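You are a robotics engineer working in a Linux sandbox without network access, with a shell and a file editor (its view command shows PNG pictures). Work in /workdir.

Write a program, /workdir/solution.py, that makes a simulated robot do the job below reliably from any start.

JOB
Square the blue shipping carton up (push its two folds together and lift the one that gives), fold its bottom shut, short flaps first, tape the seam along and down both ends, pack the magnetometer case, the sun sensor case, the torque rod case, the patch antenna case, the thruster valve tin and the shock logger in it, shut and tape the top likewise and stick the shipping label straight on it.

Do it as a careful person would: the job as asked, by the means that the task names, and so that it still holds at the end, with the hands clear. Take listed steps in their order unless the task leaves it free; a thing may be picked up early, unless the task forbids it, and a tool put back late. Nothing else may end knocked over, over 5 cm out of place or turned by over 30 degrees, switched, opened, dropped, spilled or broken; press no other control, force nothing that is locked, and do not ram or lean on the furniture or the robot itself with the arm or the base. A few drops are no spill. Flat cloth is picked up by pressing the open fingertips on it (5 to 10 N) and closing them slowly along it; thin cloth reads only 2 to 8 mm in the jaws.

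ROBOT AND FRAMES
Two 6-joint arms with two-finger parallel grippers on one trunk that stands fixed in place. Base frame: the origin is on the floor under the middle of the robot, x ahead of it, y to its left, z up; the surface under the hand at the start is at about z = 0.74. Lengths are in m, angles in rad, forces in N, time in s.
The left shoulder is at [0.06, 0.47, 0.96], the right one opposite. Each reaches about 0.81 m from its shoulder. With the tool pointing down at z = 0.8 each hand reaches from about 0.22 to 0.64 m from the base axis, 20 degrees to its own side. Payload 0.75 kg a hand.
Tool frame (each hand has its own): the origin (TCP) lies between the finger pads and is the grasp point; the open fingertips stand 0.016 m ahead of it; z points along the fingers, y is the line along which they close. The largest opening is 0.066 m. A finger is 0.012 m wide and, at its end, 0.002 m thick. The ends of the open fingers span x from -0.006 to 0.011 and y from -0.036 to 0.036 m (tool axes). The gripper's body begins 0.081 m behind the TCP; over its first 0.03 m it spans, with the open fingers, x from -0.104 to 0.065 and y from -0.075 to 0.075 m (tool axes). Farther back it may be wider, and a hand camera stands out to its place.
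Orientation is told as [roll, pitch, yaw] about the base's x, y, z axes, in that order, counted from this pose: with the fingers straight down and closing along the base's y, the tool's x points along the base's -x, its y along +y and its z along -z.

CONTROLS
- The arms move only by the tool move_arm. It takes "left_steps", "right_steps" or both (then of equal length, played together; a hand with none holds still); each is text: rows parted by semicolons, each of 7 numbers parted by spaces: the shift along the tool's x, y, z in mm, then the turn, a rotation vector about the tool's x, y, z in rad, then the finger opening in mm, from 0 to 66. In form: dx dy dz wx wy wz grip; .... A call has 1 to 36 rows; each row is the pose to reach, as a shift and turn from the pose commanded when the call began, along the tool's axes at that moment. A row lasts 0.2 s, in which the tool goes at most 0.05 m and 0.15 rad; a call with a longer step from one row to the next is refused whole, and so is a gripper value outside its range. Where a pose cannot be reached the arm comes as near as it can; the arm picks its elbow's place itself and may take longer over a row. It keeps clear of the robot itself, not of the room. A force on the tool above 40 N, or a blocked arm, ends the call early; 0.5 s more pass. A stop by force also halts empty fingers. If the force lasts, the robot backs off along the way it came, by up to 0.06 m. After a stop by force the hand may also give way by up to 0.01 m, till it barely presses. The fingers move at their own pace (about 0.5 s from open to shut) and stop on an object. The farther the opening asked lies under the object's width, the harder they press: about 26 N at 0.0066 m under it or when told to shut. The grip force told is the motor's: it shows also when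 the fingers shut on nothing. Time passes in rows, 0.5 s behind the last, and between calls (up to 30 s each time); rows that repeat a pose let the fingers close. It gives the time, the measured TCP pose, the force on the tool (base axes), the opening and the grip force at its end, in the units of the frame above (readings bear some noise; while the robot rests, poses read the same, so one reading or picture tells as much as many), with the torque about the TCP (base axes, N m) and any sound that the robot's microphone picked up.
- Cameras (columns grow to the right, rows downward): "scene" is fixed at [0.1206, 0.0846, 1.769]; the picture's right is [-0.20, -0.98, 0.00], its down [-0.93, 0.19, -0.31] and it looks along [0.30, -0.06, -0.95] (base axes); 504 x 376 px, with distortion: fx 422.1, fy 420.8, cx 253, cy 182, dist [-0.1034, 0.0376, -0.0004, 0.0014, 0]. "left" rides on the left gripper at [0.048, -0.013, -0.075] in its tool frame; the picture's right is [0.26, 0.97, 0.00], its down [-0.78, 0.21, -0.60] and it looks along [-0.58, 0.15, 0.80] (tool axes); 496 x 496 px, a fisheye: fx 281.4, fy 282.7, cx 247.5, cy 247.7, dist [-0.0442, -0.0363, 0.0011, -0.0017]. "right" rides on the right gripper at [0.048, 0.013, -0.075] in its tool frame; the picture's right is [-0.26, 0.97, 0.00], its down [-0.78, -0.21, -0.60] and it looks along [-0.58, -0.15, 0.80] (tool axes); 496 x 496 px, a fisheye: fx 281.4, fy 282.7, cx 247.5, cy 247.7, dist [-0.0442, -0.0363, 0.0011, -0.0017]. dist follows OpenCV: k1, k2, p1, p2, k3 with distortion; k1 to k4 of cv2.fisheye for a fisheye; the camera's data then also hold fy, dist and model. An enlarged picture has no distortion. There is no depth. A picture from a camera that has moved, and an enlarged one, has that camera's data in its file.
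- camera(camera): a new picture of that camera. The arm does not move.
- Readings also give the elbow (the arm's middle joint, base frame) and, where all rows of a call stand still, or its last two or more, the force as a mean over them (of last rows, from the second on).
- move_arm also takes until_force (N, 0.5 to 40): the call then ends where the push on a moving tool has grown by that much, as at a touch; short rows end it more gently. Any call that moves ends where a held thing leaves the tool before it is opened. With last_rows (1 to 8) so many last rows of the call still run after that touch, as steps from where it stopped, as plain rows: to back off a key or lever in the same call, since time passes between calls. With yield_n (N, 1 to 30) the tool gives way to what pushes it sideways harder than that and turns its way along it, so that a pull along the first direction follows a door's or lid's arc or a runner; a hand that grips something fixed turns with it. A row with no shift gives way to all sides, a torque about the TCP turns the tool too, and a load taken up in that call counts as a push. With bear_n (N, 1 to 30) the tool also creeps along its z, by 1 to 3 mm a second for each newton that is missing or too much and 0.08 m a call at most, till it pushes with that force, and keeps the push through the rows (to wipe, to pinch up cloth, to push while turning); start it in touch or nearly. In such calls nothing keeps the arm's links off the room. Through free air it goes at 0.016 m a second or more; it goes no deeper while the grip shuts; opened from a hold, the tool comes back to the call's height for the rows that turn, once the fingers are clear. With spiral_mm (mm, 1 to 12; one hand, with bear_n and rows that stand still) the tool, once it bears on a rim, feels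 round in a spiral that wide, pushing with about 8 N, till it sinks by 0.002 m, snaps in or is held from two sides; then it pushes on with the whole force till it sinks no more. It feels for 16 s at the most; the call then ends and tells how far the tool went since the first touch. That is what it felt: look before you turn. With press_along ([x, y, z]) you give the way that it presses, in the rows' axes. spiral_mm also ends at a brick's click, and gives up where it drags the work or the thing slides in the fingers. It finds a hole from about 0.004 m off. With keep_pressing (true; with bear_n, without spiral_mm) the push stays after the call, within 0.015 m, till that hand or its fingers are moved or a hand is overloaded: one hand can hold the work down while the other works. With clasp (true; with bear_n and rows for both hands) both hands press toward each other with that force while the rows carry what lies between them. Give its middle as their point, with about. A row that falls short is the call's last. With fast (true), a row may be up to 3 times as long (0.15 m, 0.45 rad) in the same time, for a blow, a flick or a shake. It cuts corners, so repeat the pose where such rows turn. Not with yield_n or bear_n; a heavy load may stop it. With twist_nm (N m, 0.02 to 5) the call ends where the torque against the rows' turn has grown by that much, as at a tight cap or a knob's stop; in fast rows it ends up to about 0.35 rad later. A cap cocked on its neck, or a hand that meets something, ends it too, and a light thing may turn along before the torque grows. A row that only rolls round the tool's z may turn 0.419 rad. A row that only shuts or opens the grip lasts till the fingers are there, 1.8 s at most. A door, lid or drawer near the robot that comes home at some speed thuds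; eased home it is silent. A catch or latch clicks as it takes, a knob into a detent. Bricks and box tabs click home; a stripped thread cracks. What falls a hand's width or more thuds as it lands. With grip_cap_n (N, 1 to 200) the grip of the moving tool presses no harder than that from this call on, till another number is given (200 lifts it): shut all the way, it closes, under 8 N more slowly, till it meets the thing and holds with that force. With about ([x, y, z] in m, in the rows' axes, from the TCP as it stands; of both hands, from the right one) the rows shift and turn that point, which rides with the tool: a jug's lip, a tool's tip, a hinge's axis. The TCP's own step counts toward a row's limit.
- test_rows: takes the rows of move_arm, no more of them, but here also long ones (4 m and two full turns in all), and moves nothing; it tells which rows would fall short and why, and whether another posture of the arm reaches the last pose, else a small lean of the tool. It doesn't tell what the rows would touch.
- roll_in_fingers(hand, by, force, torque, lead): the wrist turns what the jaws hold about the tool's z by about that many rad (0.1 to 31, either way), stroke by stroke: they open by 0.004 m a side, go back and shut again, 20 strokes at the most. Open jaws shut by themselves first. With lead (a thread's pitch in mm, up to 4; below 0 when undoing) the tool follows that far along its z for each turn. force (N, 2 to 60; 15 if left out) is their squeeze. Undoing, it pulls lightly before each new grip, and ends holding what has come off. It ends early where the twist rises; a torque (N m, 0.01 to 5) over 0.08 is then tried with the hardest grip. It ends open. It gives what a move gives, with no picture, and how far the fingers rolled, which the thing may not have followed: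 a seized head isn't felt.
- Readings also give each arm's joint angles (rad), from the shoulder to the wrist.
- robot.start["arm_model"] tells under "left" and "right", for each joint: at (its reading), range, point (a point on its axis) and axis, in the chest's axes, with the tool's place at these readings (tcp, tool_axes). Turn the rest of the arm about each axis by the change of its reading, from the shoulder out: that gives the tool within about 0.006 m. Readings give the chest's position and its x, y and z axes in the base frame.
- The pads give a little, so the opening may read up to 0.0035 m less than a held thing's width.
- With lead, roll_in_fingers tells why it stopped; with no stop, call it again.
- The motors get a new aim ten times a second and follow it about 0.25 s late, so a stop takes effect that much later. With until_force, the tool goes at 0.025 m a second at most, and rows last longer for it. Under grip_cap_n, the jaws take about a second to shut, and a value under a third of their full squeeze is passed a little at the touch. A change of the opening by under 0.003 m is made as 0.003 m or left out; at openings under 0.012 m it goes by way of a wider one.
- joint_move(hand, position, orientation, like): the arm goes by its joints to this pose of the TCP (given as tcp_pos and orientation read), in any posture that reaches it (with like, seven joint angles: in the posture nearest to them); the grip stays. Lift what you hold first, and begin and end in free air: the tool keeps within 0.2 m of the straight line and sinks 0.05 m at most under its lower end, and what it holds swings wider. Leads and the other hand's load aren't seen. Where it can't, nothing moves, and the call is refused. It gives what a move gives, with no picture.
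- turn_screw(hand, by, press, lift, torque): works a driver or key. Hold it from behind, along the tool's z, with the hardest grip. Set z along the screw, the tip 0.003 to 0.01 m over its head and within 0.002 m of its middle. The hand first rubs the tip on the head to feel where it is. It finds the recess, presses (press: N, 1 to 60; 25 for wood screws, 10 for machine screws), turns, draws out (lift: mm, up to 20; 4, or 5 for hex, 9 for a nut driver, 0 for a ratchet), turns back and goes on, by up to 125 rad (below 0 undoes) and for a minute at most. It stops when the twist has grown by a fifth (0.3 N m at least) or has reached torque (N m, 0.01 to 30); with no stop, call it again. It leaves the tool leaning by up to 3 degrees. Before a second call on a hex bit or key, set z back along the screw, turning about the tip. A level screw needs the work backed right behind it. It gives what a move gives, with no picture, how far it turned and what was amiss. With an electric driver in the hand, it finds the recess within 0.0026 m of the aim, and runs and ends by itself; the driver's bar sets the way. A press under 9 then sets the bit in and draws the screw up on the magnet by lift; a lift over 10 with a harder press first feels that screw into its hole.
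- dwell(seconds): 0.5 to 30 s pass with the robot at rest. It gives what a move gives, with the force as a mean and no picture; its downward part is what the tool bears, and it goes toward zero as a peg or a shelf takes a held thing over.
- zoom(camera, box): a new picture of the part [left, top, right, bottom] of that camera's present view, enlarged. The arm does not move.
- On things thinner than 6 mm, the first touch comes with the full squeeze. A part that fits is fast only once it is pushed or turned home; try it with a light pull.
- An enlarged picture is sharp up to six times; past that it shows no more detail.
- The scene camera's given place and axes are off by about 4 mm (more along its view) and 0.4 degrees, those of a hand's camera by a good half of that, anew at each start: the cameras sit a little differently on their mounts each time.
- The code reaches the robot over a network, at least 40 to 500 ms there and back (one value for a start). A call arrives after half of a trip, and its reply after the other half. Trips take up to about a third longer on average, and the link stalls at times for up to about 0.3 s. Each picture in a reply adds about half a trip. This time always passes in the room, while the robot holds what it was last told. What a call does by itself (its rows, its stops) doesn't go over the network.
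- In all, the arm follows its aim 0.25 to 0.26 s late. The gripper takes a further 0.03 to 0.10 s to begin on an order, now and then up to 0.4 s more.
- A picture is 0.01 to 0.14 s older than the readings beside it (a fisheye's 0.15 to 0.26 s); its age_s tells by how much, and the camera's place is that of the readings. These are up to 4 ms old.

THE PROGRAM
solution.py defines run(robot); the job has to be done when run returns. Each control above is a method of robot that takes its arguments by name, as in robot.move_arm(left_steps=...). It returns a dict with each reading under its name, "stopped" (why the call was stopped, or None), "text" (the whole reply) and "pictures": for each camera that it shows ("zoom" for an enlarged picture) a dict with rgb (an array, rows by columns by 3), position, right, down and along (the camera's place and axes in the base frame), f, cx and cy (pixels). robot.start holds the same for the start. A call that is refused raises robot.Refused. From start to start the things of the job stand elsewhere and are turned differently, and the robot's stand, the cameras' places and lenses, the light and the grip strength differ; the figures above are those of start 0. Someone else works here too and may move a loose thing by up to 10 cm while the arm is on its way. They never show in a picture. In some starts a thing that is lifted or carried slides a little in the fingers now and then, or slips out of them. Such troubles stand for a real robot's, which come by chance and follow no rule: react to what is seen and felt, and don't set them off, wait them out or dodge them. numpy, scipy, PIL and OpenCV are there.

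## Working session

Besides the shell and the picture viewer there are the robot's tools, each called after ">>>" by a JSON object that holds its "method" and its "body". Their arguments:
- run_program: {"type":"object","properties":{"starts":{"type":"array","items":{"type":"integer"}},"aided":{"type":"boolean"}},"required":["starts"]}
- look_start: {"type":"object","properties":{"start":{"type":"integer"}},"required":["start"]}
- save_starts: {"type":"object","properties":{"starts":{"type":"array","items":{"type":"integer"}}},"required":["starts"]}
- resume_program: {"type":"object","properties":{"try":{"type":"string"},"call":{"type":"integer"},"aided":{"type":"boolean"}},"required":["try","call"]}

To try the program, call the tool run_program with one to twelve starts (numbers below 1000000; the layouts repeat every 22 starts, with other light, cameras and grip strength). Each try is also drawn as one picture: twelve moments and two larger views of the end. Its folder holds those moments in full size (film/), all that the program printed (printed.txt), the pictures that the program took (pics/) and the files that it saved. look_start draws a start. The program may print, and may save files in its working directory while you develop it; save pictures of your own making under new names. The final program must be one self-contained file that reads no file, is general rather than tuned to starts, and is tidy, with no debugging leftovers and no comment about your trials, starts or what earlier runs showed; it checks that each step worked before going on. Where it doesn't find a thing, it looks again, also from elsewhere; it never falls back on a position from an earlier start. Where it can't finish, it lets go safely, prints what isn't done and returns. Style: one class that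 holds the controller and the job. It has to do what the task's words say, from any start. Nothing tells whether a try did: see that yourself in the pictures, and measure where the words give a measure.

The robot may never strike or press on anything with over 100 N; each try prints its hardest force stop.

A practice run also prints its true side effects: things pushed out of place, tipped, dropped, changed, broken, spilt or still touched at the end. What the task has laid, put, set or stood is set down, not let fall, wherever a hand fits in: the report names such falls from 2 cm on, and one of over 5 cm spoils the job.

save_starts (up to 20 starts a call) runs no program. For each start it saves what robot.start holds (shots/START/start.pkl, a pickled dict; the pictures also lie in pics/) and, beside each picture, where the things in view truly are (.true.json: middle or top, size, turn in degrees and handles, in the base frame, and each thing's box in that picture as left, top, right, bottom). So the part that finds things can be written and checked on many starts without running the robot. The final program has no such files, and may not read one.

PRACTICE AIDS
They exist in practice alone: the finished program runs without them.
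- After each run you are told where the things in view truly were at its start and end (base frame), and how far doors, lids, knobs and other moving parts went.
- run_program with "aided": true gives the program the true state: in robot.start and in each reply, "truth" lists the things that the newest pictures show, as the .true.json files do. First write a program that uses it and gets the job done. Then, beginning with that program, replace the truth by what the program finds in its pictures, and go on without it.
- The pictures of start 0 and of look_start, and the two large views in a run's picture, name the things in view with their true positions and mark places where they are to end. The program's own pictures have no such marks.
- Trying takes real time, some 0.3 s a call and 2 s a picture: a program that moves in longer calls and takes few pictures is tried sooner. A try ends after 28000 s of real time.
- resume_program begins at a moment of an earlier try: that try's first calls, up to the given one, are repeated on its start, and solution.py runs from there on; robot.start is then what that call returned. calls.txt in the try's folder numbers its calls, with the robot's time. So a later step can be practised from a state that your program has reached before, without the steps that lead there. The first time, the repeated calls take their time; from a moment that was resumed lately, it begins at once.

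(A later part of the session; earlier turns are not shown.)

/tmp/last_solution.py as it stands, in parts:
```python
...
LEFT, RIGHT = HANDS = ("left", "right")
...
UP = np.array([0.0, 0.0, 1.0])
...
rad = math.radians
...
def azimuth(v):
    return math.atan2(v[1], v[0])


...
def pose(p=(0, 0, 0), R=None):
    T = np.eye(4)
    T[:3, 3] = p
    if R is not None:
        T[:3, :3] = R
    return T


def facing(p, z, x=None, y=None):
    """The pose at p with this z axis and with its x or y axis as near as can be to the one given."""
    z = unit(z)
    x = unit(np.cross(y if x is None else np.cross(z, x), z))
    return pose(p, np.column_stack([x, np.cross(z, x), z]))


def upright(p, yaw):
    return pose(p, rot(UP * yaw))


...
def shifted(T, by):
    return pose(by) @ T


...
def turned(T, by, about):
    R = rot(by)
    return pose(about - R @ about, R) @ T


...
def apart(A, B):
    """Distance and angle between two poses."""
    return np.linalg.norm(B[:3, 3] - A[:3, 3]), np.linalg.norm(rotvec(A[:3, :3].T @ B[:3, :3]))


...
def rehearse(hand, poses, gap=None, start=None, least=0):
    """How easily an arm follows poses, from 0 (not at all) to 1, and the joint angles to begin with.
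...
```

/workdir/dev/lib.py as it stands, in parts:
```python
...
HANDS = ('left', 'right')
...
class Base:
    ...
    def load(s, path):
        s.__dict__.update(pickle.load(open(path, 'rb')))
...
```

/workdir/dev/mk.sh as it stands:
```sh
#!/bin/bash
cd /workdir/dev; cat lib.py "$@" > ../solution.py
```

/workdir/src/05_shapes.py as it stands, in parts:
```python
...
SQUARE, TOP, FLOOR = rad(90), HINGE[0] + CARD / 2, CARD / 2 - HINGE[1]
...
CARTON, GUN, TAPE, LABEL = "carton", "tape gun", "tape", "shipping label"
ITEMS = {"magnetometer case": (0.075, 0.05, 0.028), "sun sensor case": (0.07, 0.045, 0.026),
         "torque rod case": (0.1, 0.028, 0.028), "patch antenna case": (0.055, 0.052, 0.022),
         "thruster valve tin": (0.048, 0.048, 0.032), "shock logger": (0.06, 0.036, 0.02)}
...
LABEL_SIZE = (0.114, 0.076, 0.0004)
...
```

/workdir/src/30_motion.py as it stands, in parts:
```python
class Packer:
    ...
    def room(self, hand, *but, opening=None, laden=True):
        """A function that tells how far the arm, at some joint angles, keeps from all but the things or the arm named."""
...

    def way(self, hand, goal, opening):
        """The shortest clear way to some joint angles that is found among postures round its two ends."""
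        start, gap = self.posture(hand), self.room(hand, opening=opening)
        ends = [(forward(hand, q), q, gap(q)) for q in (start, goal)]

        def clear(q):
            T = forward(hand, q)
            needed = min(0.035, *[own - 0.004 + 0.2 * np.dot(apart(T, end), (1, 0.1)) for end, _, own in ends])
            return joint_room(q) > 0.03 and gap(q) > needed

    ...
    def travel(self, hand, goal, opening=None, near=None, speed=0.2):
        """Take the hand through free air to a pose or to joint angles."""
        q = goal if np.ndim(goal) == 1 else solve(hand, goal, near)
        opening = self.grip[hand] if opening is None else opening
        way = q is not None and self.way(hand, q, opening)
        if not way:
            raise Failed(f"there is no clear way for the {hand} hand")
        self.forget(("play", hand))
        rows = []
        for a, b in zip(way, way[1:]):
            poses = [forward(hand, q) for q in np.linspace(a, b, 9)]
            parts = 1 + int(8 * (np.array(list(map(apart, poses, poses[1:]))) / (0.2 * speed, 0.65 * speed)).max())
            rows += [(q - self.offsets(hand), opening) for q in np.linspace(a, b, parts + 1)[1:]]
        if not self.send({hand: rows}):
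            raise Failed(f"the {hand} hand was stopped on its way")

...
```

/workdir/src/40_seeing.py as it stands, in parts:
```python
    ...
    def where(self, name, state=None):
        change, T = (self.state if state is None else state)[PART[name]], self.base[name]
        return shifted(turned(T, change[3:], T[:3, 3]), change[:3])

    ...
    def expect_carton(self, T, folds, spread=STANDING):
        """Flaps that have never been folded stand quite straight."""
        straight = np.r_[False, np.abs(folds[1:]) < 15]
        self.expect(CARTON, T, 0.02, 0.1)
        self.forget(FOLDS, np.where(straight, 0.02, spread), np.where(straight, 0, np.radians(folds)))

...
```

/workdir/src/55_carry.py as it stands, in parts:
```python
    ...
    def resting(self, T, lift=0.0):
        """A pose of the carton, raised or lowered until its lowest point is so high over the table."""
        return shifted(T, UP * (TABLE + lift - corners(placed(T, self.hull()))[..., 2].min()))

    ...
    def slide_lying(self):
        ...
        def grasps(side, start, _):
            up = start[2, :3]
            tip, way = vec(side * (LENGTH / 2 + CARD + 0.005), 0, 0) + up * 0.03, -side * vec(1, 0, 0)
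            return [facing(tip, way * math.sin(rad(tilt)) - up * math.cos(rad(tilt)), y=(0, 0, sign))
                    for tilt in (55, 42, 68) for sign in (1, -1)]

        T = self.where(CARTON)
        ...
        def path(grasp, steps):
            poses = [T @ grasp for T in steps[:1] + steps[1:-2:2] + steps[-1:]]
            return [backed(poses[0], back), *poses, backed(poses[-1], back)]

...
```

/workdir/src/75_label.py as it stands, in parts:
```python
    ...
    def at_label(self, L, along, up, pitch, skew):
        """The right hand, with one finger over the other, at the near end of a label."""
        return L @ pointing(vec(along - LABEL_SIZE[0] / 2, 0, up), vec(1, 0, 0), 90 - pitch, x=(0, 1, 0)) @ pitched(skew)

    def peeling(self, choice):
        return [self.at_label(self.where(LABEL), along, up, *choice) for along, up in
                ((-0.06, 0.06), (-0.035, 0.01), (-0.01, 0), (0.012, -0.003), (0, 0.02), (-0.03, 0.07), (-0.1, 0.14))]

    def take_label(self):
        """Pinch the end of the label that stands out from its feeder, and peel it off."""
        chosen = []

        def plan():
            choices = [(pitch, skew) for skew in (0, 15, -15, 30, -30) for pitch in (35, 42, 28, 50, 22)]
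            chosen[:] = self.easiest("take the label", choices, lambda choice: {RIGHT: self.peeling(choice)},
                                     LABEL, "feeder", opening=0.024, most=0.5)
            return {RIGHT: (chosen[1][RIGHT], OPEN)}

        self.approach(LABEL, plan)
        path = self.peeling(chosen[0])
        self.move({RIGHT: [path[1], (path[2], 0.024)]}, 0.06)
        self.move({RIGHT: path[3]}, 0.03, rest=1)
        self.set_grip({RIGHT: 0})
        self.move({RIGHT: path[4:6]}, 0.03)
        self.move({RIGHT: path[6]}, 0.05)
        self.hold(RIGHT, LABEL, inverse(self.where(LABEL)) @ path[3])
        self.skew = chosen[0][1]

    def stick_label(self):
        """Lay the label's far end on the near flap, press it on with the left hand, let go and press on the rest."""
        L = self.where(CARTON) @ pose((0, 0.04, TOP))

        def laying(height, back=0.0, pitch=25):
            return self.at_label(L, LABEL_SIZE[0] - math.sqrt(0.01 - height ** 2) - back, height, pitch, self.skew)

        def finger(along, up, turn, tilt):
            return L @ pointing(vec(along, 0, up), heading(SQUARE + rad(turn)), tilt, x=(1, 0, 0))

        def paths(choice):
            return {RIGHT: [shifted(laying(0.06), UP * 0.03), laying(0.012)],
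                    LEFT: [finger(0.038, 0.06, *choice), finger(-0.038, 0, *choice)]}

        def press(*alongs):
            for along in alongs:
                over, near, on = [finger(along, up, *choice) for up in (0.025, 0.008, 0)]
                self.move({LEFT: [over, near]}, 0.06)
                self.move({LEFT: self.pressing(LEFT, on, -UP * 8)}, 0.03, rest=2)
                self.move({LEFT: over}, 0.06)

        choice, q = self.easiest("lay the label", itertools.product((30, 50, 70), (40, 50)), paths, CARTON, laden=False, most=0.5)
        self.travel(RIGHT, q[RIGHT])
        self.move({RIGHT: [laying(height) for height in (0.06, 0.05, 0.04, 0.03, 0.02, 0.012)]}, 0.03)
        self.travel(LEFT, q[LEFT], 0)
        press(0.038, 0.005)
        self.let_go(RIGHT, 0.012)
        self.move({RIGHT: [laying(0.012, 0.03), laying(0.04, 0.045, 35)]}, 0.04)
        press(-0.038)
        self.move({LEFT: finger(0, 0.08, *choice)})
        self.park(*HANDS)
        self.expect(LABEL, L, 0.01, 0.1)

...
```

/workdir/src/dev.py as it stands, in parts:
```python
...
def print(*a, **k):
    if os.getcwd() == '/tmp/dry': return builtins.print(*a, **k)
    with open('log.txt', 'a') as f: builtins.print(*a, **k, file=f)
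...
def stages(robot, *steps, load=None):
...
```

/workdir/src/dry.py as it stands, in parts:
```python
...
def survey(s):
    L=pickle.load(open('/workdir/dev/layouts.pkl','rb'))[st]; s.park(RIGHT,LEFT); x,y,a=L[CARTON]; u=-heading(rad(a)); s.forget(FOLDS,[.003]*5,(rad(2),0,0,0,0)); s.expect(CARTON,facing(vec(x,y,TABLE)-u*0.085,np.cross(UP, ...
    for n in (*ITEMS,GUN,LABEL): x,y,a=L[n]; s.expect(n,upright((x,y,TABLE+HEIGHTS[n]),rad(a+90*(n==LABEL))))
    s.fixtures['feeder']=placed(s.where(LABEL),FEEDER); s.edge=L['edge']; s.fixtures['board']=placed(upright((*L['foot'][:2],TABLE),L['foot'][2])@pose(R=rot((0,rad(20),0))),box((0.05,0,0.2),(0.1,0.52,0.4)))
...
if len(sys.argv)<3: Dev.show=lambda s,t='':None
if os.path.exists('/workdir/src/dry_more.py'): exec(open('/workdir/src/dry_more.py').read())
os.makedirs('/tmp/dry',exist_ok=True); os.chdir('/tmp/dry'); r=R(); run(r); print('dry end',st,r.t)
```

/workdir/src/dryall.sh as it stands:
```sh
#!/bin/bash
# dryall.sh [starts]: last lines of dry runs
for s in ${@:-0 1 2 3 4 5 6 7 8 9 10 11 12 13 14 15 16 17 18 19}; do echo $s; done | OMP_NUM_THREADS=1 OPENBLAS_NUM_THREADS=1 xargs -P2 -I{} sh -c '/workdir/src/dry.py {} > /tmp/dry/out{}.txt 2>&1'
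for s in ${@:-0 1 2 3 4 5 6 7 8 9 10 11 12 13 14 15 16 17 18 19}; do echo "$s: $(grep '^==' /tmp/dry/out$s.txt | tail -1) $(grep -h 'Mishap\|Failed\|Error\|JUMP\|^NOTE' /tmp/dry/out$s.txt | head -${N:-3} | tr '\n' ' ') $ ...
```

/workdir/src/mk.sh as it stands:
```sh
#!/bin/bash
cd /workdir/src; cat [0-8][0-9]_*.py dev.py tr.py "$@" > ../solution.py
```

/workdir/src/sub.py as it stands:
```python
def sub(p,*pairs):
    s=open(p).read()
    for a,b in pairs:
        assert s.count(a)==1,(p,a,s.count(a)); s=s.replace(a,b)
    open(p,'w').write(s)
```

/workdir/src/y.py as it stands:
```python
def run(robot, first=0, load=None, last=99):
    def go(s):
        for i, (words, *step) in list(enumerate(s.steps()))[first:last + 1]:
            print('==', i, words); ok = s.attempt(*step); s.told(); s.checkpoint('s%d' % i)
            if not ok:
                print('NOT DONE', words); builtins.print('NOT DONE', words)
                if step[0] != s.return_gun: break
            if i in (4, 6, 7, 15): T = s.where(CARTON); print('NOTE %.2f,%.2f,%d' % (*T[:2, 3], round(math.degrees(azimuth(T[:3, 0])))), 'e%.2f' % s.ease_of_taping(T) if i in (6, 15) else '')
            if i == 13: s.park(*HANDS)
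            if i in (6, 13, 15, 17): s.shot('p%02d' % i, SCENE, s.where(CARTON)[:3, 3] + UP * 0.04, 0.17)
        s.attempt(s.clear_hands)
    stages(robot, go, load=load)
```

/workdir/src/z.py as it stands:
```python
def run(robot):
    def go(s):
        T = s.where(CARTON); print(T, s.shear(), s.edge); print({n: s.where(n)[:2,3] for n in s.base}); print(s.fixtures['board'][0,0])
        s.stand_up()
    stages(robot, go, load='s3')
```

```bash
cd /workdir/src; cat > /tmp/e1.py <<'E'
import sys; sys.path.insert(0,'/workdir/src')
from sub import sub
sub('55_carry.py',('''            return [facing(tip, way * math.sin(rad(tilt)) - up * math.cos(rad(tilt)), y=(0, 0, sign))
                    for tilt in (55, 42, 68) for sign in (1, -1)]
''','''            return [turned(facing(tip, way * math.sin(rad(tilt)) - up * math.cos(rad(tilt)), y=(0, 0, sign)), way * swivel, tip)
                    for swivel in (0, 0.6, -0.6) for tilt in (55, 42, 68, 30) for sign in (1, -1)]
'''))
E
python3 /tmp/e1.py; ./mk.sh z.py; time WHYS=3 WHY=8 ./dry.py 7 | cut -c1-250 | tail -12; grep -n "truth" ../runs/100_start7/log.txt | head -5; python3 -c "
import pickle; L=pickle.load(open('/workdir/dev/layouts.pkl','rb')); print({k:v['carton'] for k,v in (L.items() if isinstance(L,dict) else enumerate(L))})"
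```

```text
== go
[[-0.556  0.    -0.831  0.464]
 [ 0.831  0.    -0.556 -0.032]
 [ 0.    -1.     0.     0.828]
 [ 0.     0.     0.     1.   ]] 1.576260865686695 0.2440000000000001
{'carton': array([ 0.464, -0.032]), 'magnetometer case': array([0.315, 0.266]), 'sun sensor case': array([0.558, 0.354]), 'torque rod case': array([0.56 , 0.221]), 'patch antenna case': array([0.651, 0.178]), 'thruster valve tin': array([0.361, 0.472
[0.817 0.014 0.911]
  easiest hold the carton T {'l': (0.97, [-0.8, 0.2, 2.2, -2.7, 0.3, -0.4])}
  easiest hold the carton T {'r': (0.98, [0.2, 0.9, 1.2, -2.0, -1.4, 0.5])}
  easiest hold the carton T {'l': (0.98, [-0.3, 0.7, 2.0, 1.2, -1.4, 1.2])}
  easiest hold the carton T {'r': (0.45, [0.3, 0.7, 2.0, -1.2, -1.4, -1.2])}
dry end 7 86.39999999999999
12: truth ([0.379, 0.074, 0.742], -55.0, 0) fbf=0 lbf=0 bbf=0 lw=2 bw=178 ltf=0 ftf=0
23: truth ([0.379, 0.074, 0.742], -55.0, 0) fbf=0 lbf=0 bbf=0 lw=2 bw=178 ltf=0 ftf=0 btf=0
39: truth ([0.379, 0.074, 0.742], -55.0, 0) fbf=0 lbf=0 bbf=0 lw=2 bw=178 ltf=0 ftf=0 btf=0
75: truth ([0.454, -0.032, 0.742], -56.0, 0) fbf=1 lbf=0 bbf=0 lw=92 bw=91 ltf=0 ftf=0 btf=0 rbf=0 rw=89 rtf=-0
113: truth ([0.454, -0.032, 0.742], -56.0, 0) fbf=1 lbf=0 bbf=0 lw=92 bw=91 ltf=0 ftf=0 btf=0 rbf=0 rw=89 rtf=-0
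{0: (0.391, -0.018, -96.0), 1: (0.402, -0.064, -87.0), 2: (0.418, 0.073, -103.0), 3: (0.41, -0.06, -90), 4: (0.355, 0.014, -77.0), 5: (0.358, 0.023, -89.0), 6: (0.423, 0.058, -85.0), 7: (0.379, 0.074, -55.0), 8: (0.396, -0.042, -89.0), 9: (0.349, -0.078, -73.0), 10: (0.355, -0.074, -84.0), 11: (0.359, 0.024, -90.0), 12: (0.42, 0.055, -90.0), 13: (0.42, -0.145, -90.0), 14: (0.348, 0.043, -75.0), 15: (0.405, 0.02, -92.0), 16: (0.419, -0.099, -82.0), 17: (0.501, -0.066, -78.0), 18: (0.393, -0.013, -91.0), 19: (0.42, 0.055, -90.0)}
real	0m2.480s
user	0m2.641s
sys	0m0.045s
```

```bash
cd /workdir/src; sed -i "s/'e%.2f' % s.ease_of_taping(T) if i in (6, 15) else ''/''/" y.py; ./mk.sh y.py; cp ../solution.py /tmp/sol_copy.py; time SOL=/tmp/sol_copy.py N=6 ./dryall.sh
```

```text
0: == 17 see that the label is straight NOTE 0.35,0.00,90  NOTE 0.35,-0.16,135  NOTE 0.35,0.00,90  NOTE 0.35,-0.10,145   dry end 0 1197.2
1: == 16 stick the label on NOTE 0.35,0.00,90  NOTE 0.35,-0.16,135  NOTE 0.35,0.04,90  NOTE 0.35,-0.10,145  Mishap: there is no room to lay the label. Mishap: there is no room to lay the label.  dry end 1 1179.3
2: == 17 see that the label is straight NOTE 0.35,0.00,90  NOTE 0.32,-0.10,145  NOTE 0.35,0.00,90  NOTE 0.35,-0.10,145   dry end 2 1161.8
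3: == 17 see that the label is straight NOTE 0.39,0.00,90  NOTE 0.39,-0.16,135  NOTE 0.39,0.04,105  NOTE 0.39,-0.13,135   dry end 3 1219.7
4: == 17 see that the label is straight NOTE 0.35,0.00,90  NOTE 0.32,-0.10,145  NOTE 0.38,0.04,90  NOTE 0.35,-0.10,145   dry end 4 1196.8
5: == 17 see that the label is straight NOTE 0.35,0.00,90  NOTE 0.35,-0.16,135  NOTE 0.35,0.04,90  NOTE 0.35,-0.10,145   dry end 5 1162.0
6: == 17 see that the label is straight NOTE 0.35,0.00,90  NOTE 0.35,-0.16,135  NOTE 0.35,0.00,90  NOTE 0.35,-0.10,145   dry end 6 1170.7
7: == 17 see that the label is straight Mishap: there is no clear way for the right hand. NOTE 0.35,0.00,90  NOTE 0.32,-0.10,145  NOTE 0.42,0.04,90  NOTE 0.35,-0.10,145   dry end 7 1246.5
8: == 17 see that the label is straight Mishap: there is no clear way for the right hand. NOTE 0.35,0.00,90  NOTE 0.35,-0.16,135  NOTE 0.35,0.00,90  NOTE 0.35,-0.10,145   dry end 8 1241.5
9: == 17 see that the label is straight NOTE 0.35,-0.04,90  NOTE 0.35,-0.16,135  NOTE 0.38,0.04,90  NOTE 0.35,-0.10,145   dry end 9 1260.3
10: == 17 see that the label is straight NOTE 0.35,0.00,90  NOTE 0.35,-0.16,135  NOTE 0.35,0.00,90  NOTE 0.35,-0.10,145   dry end 10 1265.
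11: == 17 see that the label is straight NOTE 0.35,0.00,90  NOTE 0.32,-0.10,145  NOTE 0.42,0.04,90  NOTE 0.35,-0.10,145   dry end 11 1197.
12: == 17 see that the label is straight NOTE 0.35,0.00,90  NOTE 0.32,-0.10,145  NOTE 0.35,0.04,90  NOTE 0.35,-0.10,145   dry end 12 1196.
13: == 17 see that the label is straight NOTE 0.35,0.00,90  NOTE 0.35,-0.16,135  NOTE 0.35,0.00,90  NOTE 0.35,-0.10,145   dry end 13 1303.
14: == 17 see that the label is straight NOTE 0.35,0.00,90  NOTE 0.35,-0.07,145  Mishap: there is no clear way for the right hand. NOTE 0.35,0.00,90  NOTE 0.35,-0.07,145   dry end 14 1209.
15: == 17 see that the label is straight NOTE 0.35,0.00,90  NOTE 0.32,-0.10,145  NOTE 0.35,0.00,90  NOTE 0.35,-0.10,145   dry end 15 1169.
16: == 17 see that the label is straight NOTE 0.35,0.00,90  NOTE 0.35,-0.16,135  NOTE 0.35,0.04,90  NOTE 0.35,-0.10,145   dry end 16 1254.
17: == 17 see that the label is straight NOTE 0.35,0.00,90  NOTE 0.35,-0.16,135  NOTE 0.35,0.04,90  NOTE 0.35,-0.10,145   dry end 17 1196.
18: == 17 see that the label is straight NOTE 0.35,0.00,90  NOTE 0.35,-0.16,135  NOTE 0.35,0.00,90  NOTE 0.35,-0.10,145   dry end 18 1200.
19: == 17 see that the label is straight NOTE 0.35,0.00,90  NOTE 0.32,-0.10,145  NOTE 0.35,0.00,90  NOTE 0.35,-0.10,145   dry end 19 1169.
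real	5m44.931s
user	11m15.508s
sys	0m4.509s
```

```bash
cd /workdir/src; for n in 7 8 14; do grep -B6 -A3 Mishap /tmp/dry/out$n.txt | cut -c1-200; echo; done; grep -A8 "== 16" /tmp/dry/out1.txt | cut -c1-200
```

```text
checkpoint s3 call 40
== 4 stand it bottom up
  easiest hold the carton T {'l': (0.99, [-0.8, 0.2, 2.3, 0.3, -0.3, -0.2])}
  easiest hold the carton T {'r': (0.98, [0.3, 0.8, 1.2, -2.0, -1.3, 0.4])}
  easiest hold the carton T {'l': (0.98, [-0.2, 0.7, 2.1, 1.2, -1.4, 1.2])}
  easiest hold the carton T {'r': (0.98, [0.3, 0.7, 2.0, -1.1, -1.4, -1.2])}
Mishap: there is no clear way for the right hand.
  easiest hold the carton T {'l': (0.98, [-0.2, 0.7, 2.1, 1.2, -1.4, 1.2])}
  easiest hold the carton T {'r': (0.98, [0.3, 0.7, 2.0, -1.1, -1.4, -1.2])}
checkpoint s4 call 80

  easiest reach the folds [0, 28, 0, 0.04, 0, 1] {'l': (0.99, [-0.7, 0.6, 1.8, -0.7, 0.6, -0.2])}
  easiest reach the folds [0, 28, 0, 0.04, 0, 1] {'r': (0.99, [0.2, 0.2, 2.1, 0.6, 0.9, -0.2])}
checkpoint s3 call 69
== 4 stand it bottom up
  easiest hold the carton T {'l': (0.98, [-0.5, 0.7, 2.1, 0.9, -1.3, 1.3])}
  easiest hold the carton T {'r': (0.97, [0.1, 0.6, 2.2, -1.4, -1.5, -1.3])}
Mishap: there is no clear way for the right hand.
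  easiest hold the carton T {'l': (0.98, [-0.5, 0.7, 2.1, 0.9, -1.3, 1.3])}
  easiest hold the carton T {'r': (0.97, [0.1, 0.6, 2.2, -1.4, -1.5, -1.3])}
checkpoint s4 call 91

  easiest hold the carton T {'l': (0.97, [-0.8, 0.1, 2.3, -1.7, 0.5, -1.0])}
  easiest hold the carton T {'r': (0.97, [0.2, 0.3, 1.9, -2.1, -1.2, 1.0])}
  easiest hold the carton T {'l': (0.98, [-0.3, 0.6, 2.1, 1.4, -1.3, -0.5])}
  easiest hold the carton T {'r': (0.98, [0.3, 0.6, 2.1, -1.4, -1.3, 0.5])}
  easiest hold the carton T {'l': (0.82, [-0.3, 0.7, 2.0, 1.5, -1.5, -2.0])}
  easiest hold the carton T {'r': (0.28, [0.3, 0.7, 2.0, -1.5, -1.5, 2.0])}
Mishap: there is no clear way for the right hand.
checkpoint s7 call 248
NOTE 0.35,0.00,90 
== 8 pack the magnetometer case

== 16 stick the label on
  easiest take the label [50, 30] {'r': (0.44, [-0.4, 0.6, 1.6, 1.0, 1.1, 0.2])}
Mishap: there is no room to lay the label.
Mishap: there is no room to lay the label.
Mishap: there is no room to lay the label.
Mishap: there is no room to lay the label.
checkpoint s16 call 469
NOT DONE stick the label on
NOT DONE stick the label on
```

```bash
cd /workdir/src; cat > /tmp/e1.py <<'E'
import sys; sys.path.insert(0,'/workdir/src')
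from sub import sub
sub('30_motion.py',('''    def way(self, hand, goal, opening):''','''    def way(self, hand, goal, opening, margin):'''),
('''needed = min(0.035, *[own - 0.004 + 0.2 * np.dot(apart(T, end), (1, 0.1)) for end, _, own in ends])''','''needed = min(margin, *[own - 0.004 + 6 * margin * np.dot(apart(T, end), (1, 0.1)) for end, _, own in ends])'''),
('''        way = q is not None and self.way(hand, q, opening)
''','''        ways = (self.way(hand, q, opening, margin) for margin in (0.035, 0.025, 0.018, 0.012) if q is not None)
        way = next(filter(None, ways), None)
'''))
E
python3 /tmp/e1.py; ./mk.sh y.py; WHAT=lay WHYS=1 WHY=3 ./dry.py 1 | grep -A12 "== 16" | cut -c1-330
```

```text
== 16 stick the label on
  easiest take the label [50, 30] {'r': (0.44, [-0.4, 0.6, 1.6, 1.0, 1.1, 0.2])}
   why [30, 40] right {'room': 9, 'reach': 9, 'bend': 9, 'gap': (9, ''), 'lost': 0} || {'room': 9, 'reach': 9, 'bend': 9, 'gap': (9, ''), 'lost': 0}
   why [30, 40] left {'room': (0.23), 'reach': (0.027), 'bend': (0.72), 'gap': ((0.067), 'platfo', 0)} || {'room': (0.13), 'reach': (0.027), 'bend': (0.72), 'gap': ((0.067), 'platfo', 0)}
   why [50, 50] right {'room': 9, 'reach': 9, 'bend': 9, 'gap': (9, ''), 'lost': 0} || {'room': 9, 'reach': 9, 'bend': 9, 'gap': (9, ''), 'lost': 0}
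   why [50, 50] left {'room': (0.39), 'reach': (0.075), 'bend': (0.23), 'gap': ((0.067), 'platfo', 0)} || {'room': (0.05), 'reach': (0.075), 'bend': (0.23), 'gap': ((0.067), 'platfo', 0)}
Mishap: there is no room to lay the label.
Mishap: there is no room to lay the label.
Mishap: there is no room to lay the label.
Mishap: there is no room to lay the label.
checkpoint s16 call 469
NOT DONE stick the label on
NOT DONE stick the label on
```

```bash
cd /workdir/src; cat > /tmp/e1.py <<'E'
import sys; sys.path.insert(0,'/workdir/src')
from sub import sub
sub('75_label.py',('''    def take_label(self):''','''    def label_spot(self):
        return self.where(CARTON) @ pose((0, 0.04, TOP))

    def laying(self, height, back=0.0, pitch=25):
        """The right hand, so high over the carton, with the label's far end in its place."""
        return self.at_label(self.label_spot(), LABEL_SIZE[0] - math.sqrt(0.01 - height ** 2) - back, height, pitch, self.skew)

    def lowering(self):
        return [shifted(self.laying(0.06), UP * 0.03)] + [self.laying(height) for height in (0.06, 0.05, 0.04, 0.03, 0.02, 0.012)]

    def take_label(self):'''),
('''        def plan():
            choices = [(pitch, skew) for skew in (0, 15, -15, 30, -30) for pitch in (35, 42, 28, 50, 22)]
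''','''        def can_lay(skew):
            self.skew = skew
            return rehearse(RIGHT, self.lowering())[0] > 0.2

        def plan():
            choices = [(pitch, skew) for skew in filter(can_lay, (0, 15, -15, 30, -30)) for pitch in (35, 42, 28, 50, 22)]
'''),
('''        L = self.where(CARTON) @ pose((0, 0.04, TOP))

        def laying(height, back=0.0, pitch=25):
            return self.at_label(L, LABEL_SIZE[0] - math.sqrt(0.01 - height ** 2) - back, height, pitch, self.skew)
''','''        L = self.label_spot()
'''),
('''            return {RIGHT: [shifted(laying(0.06), UP * 0.03), laying(0.012)],
                    LEFT: [''','''            return {RIGHT: self.lowering(), LEFT: ['''),
('''[laying(height) for height in (0.06, 0.05, 0.04, 0.03, 0.02, 0.012)]}, 0.03)''','''self.lowering()[1:]}, 0.03)'''),
('''[laying(0.012, 0.03), laying(0.04, 0.045, 35)]''','''[self.laying(0.012, 0.03), self.laying(0.04, 0.045, 35)]'''))
E
python3 /tmp/e1.py; cat > z.py <<'E'
def run(robot):
    def go(s):
        s.survey(); s.lower_flaps = SQUARE
        for n in ITEMS: del s.base[n]
        for x, y, yaw in ((0.35, -0.1, 145), (0.35,-0.16,135)):
            s.expect_carton(s.resting(upright((x, y, 0), rad(yaw))), [90] * 5); o = []
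            for s.skew in (0, 15, -15, 30, -30):
                o.append((s.skew, round(float(rehearse(RIGHT, s.lowering())[0]), 2), [round(float(rehearse(RIGHT, s.peeling((p, s.skew)), s.room(RIGHT, *HANDS, LABEL, 'feeder', opening=0.024))[0]), 2) for p in (22, 28, 35, 42, 50)]))
            print(s.where(LABEL)[:2, 3], round(math.degrees(azimuth(s.where(LABEL)[:3, 0]))), *o)
            if os.environ['DRY'] != 'start1': break
    stages(robot, go)
E
./mk.sh z.py; for n in 0 1 2 3 4 5 6 7 8 9 10 11 12 13 14 15 16 17 18 19; do ./dry.py $n | grep "^\[" ; done
```

```text
[ 0.658 -0.363] -2 (0, 0.98, [0.0, 0.0, 0.5, 0.91, 0.91]) (15, 0.57, [0.0, 0.0, 0.27, 0.38, 0.54]) (-15, 0.98, [0.0, 0.0, 0.56, 0.98, 0.98]) (30, 0.0, [0.0, 0.0, 0.03, 0.55, 0.69]) (-30, 0.98, [0.39, 0.6, 0.88, 0.98, 0.98])
[ 0.679 -0.469] 18 (0, 0.98, [0.0, 0.0, 0.28, 0.33, 0.41]) (15, 0.57, [0.15, 0.25, 0.31, 0.36, 0.43]) (-15, 0.98, [0.0, 0.0, 0.25, 0.0, 0.11]) (30, 0.0, [0.19, 0.28, 0.34, 0.38, 0.44]) (-30, 0.98, [0.0, 0.0, 0.0, 0.28, 0.35])
[ 0.679 -0.469] 18 (0, 0.98, [0.0, 0.0, 0.28, 0.33, 0.41]) (15, 0.98, [0.15, 0.25, 0.31, 0.36, 0.43]) (-15, 0.98, [0.0, 0.0, 0.25, 0.0, 0.11]) (30, 0.26, [0.19, 0.28, 0.34, 0.38, 0.44]) (-30, 0.98, [0.0, 0.0, 0.0, 0.28, 0.35])
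[ 0.696 -0.345] 24 (0, 0.98, [0.18, 0.44, 0.62, 0.8, 0.9]) (15, 0.57, [0.28, 0.57, 0.74, 0.83, 0.92]) (-15, 0.98, [0.1, 0.39, 0.27, 0.38, 0.57]) (30, 0.0, [0.66, 0.74, 0.79, 0.85, 0.92]) (-30, 0.98, [0.0, 0.0, 0.03, 0.61, 0.78])
[ 0.735 -0.4  ] 0 (0, 0.98, [0.0, 0.0, 0.5, 0.46, 0.91]) (15, 0.57, [0.0, 0.0, 0.37, 0.94, 0.98]) (-15, 0.98, [0.0, 0.0, 0.42, 0.98, 0.97]) (30, 0.0, [0.0, 0.0, 0.38, 0.78, 0.98]) (-30, 0.98, [0.0, 0.0, 0.38, 0.98, 0.98])
[ 0.728 -0.36 ] 16 (0, 0.98, [0.0, 0.0, 0.56, 0.52, 0.93]) (15, 0.57, [0.19, 0.48, 0.85, 0.99, 0.99]) (-15, 0.98, [0.0, 0.0, 0.27, 0.88, 0.97]) (30, 0.0, [0.09, 0.34, 0.65, 0.97, 0.99]) (-30, 0.98, [0.0, 0.0, 0.0, 0.52, 0.98])
[ 0.727 -0.324] -1 (0, 0.98, [0.98, 0.98, 0.98, 0.98, 0.97]) (15, 0.57, [0.43, 0.65, 0.12, 0.28, 0.76]) (-15, 0.98, [0.98, 0.98, 0.98, 0.98, 0.97]) (30, 0.0, [0.0, 0.0, 0.53, 0.95, 0.98]) (-30, 0.98, [0.72, 0.79, 0.82, 0.79, 0.68])
[ 0.76  -0.315] -38 (0, 0.98, [0.0, 0.0, 0.0, 0.0, 0.0]) (15, 0.57, [0.53, 0.63, 0.71, 0.74, 0.71]) (-15, 0.98, [0.0, 0.0, 0.0, 0.0, 0.0]) (30, 0.0, [0.86, 0.96, 0.98, 0.98, 0.98]) (-30, 0.98, [0.0, 0.0, 0.0, 0.0, 0.0])
[ 0.67  -0.311] -11 (0, 0.98, [0.0, 0.0, 0.5, 0.87, 0.97]) (15, 0.57, [0.0, 0.0, 0.27, 0.65, 0.47]) (-15, 0.98, [0.13, 0.17, 0.7, 0.98, 0.98]) (30, 0.0, [0.0, 0.0, 0.0, 0.38, 0.59]) (-30, 0.98, [0.03, 0.82, 0.88, 0.89, 0.84])
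[ 0.678 -0.421] -19 (0, 0.98, [0.98, 0.98, 0.98, 0.98, 0.98]) (15, 0.57, [0.02, 0.34, 0.89, 0.57, 0.29]) (-15, 0.98, [0.98, 0.98, 0.98, 0.98, 0.98]) (30, 0.0, [0.0, 0.0, 0.04, 0.54, 0.98]) (-30, 0.98, [0.91, 0.98, 0.98, 0.98, 0.98])
[ 0.687 -0.4  ] -19 (0, 0.98, [0.98, 0.98, 0.98, 0.98, 0.98]) (15, 0.57, [0.98, 0.98, 0.98, 0.66, 0.46]) (-15, 0.98, [0.98, 0.98, 0.98, 0.98, 0.98]) (30, 0.0, [0.0, 0.0, 0.31, 0.41, 0.83]) (-30, 0.98, [0.75, 0.83, 0.88, 0.89, 0.84])
[ 0.681 -0.489] -16 (0, 0.98, [0.0, 0.0, 0.5, 0.98, 0.97]) (15, 0.57, [0.0, 0.0, 0.27, 0.2, 0.39]) (-15, 0.98, [0.0, 0.0, 0.53, 0.98, 0.98]) (30, 0.0, [0.0, 0.0, 0.0, 0.52, 0.73]) (-30, 0.98, [0.89, 0.89, 0.98, 0.98, 0.98])
[ 0.75 -0.35] 30 (0, 0.98, [0.19, 0.54, 0.92, 0.99, 0.99]) (15, 0.57, [0.55, 0.84, 0.95, 0.93, 0.81]) (-15, 0.98, [0.13, 0.44, 0.48, 0.18, 0.78]) (30, 0.0, [0.23, 0.27, 0.26, 0.15, 0.0]) (-30, 0.98, [0.07, 0.07, 0.49, 0.89, 0.97])
[ 0.685 -0.35 ] 0 (0, 0.98, [0.0, 0.0, 0.5, 0.83, 0.93]) (15, 0.57, [0.0, 0.0, 0.31, 0.54, 0.67]) (-15, 0.98, [0.0, 0.0, 0.42, 0.98, 0.98]) (30, 0.0, [0.0, 0.0, 0.38, 0.79, 0.98]) (-30, 0.98, [0.0, 0.0, 0.42, 0.98, 0.98])
[ 0.685 -0.55 ] 0 (0, 0.98, [0.0, 0.0, 0.5, 0.59, 0.66]) (15, 0.57, [0.0, 0.0, 0.27, 0.98, 0.99]) (-15, 0.98, [0.0, 0.0, 0.53, 0.86, 0.92]) (30, 0.0, [0.0, 0.0, 0.03, 0.67, 0.99]) (-30, 0.98, [0.0, 0.0, 0.53, 0.98, 0.98])
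[ 0.734 -0.352] 26 (0, 0.98, [0.97, 0.97, 0.98, 0.99, 0.99]) (15, 0.57, [0.98, 0.98, 0.98, 0.99, 0.99]) (-15, 0.98, [0.2, 0.36, 0.24, 0.0, 0.66]) (30, 0.0, [0.61, 0.67, 0.69, 0.66, 0.52]) (-30, 0.98, [0.0, 0.0, 0.0, 0.44, 0.98])
[ 0.674 -0.364] 30 (0, 0.98, [0.24, 0.58, 0.98, 0.98, 0.99]) (15, 0.57, [0.21, 0.54, 0.89, 0.99, 0.99]) (-15, 0.98, [0.0, 0.0, 0.27, 0.29, 0.1]) (30, 0.0, [0.23, 0.58, 0.89, 0.98, 0.99]) (-30, 0.98, [0.0, 0.0, 0.0, 0.52, 0.98])
[ 0.647 -0.507] 1 (0, 0.98, [0.0, 0.0, 0.5, 0.43, 0.34]) (15, 0.57, [0.0, 0.0, 0.27, 0.98, 0.99]) (-15, 0.98, [0.98, 0.98, 0.98, 0.98, 0.98]) (30, 0.0, [0.0, 0.0, 0.0, 0.52, 0.99]) (-30, 0.98, [0.98, 0.98, 0.98, 0.98, 0.98])
[ 0.682 -0.435] 18 (0, 0.98, [0.0, 0.0, 0.18, 0.26, 0.35]) (15, 0.57, [0.0, 0.0, 0.18, 0.25, 0.34]) (-15, 0.98, [0.0, 0.0, 0.17, 0.0, 0.34]) (30, 0.0, [0.08, 0.12, 0.18, 0.25, 0.33]) (-30, 0.98, [0.0, 0.0, 0.03, 0.23, 0.32])
[ 0.769 -0.404] 23 (0, 0.98, [0.18, 0.54, 0.85, 0.99, 0.99]) (15, 0.57, [0.45, 0.76, 0.9, 0.86, 0.72]) (-15, 0.98, [0.0, 0.2, 0.17, 0.0, 0.9]) (30, 0.0, [0.21, 0.24, 0.21, 0.0, 0.0]) (-30, 0.98, [0.0, 0.0, 0.07, 0.53, 0.97])
[ 0.685 -0.35 ] 0 (0, 0.98, [0.0, 0.0, 0.5, 0.83, 0.93]) (15, 0.57, [0.0, 0.0, 0.29, 0.54, 0.67]) (-15, 0.98, [0.0, 0.0, 0.53, 0.98, 0.98]) (30, 0.0, [0.0, 0.0, 0.29, 0.72, 0.98]) (-30, 0.98, [0.0, 0.15, 0.55, 0.98, 0.98])
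```

```bash
cd /workdir/src; sed -i 's/filter(can_lay, (0, 15, -15, 30, -30))/filter(can_lay, (0, 15, -15, 22, -30))/' 75_label.py; ./mk.sh y.py; cp ../solution.py /tmp/sol_copy.py; SOL=/tmp/sol_copy.py N=6 ./dryall.sh 1 7 8 14
```

```text
1: == 17 see that the label is straight NOTE 0.35,0.00,90  NOTE 0.35,-0.16,135  NOTE 0.35,0.04,90  NOTE 0.35,-0.10,145   dry end 1 1225.6
7: == 17 see that the label is straight NOTE 0.35,0.00,90  NOTE 0.32,-0.10,145  NOTE 0.42,0.04,90  NOTE 0.35,-0.10,145   dry end 7 1224.9
8: == 17 see that the label is straight NOTE 0.35,0.00,90  NOTE 0.35,-0.16,135  NOTE 0.35,0.00,90  NOTE 0.35,-0.10,145   dry end 8 1221.5
14: == 17 see that the label is straight NOTE 0.35,0.00,90  NOTE 0.35,-0.07,145  NOTE 0.35,0.00,90  NOTE 0.35,-0.07,145   dry end 14 1204.
```

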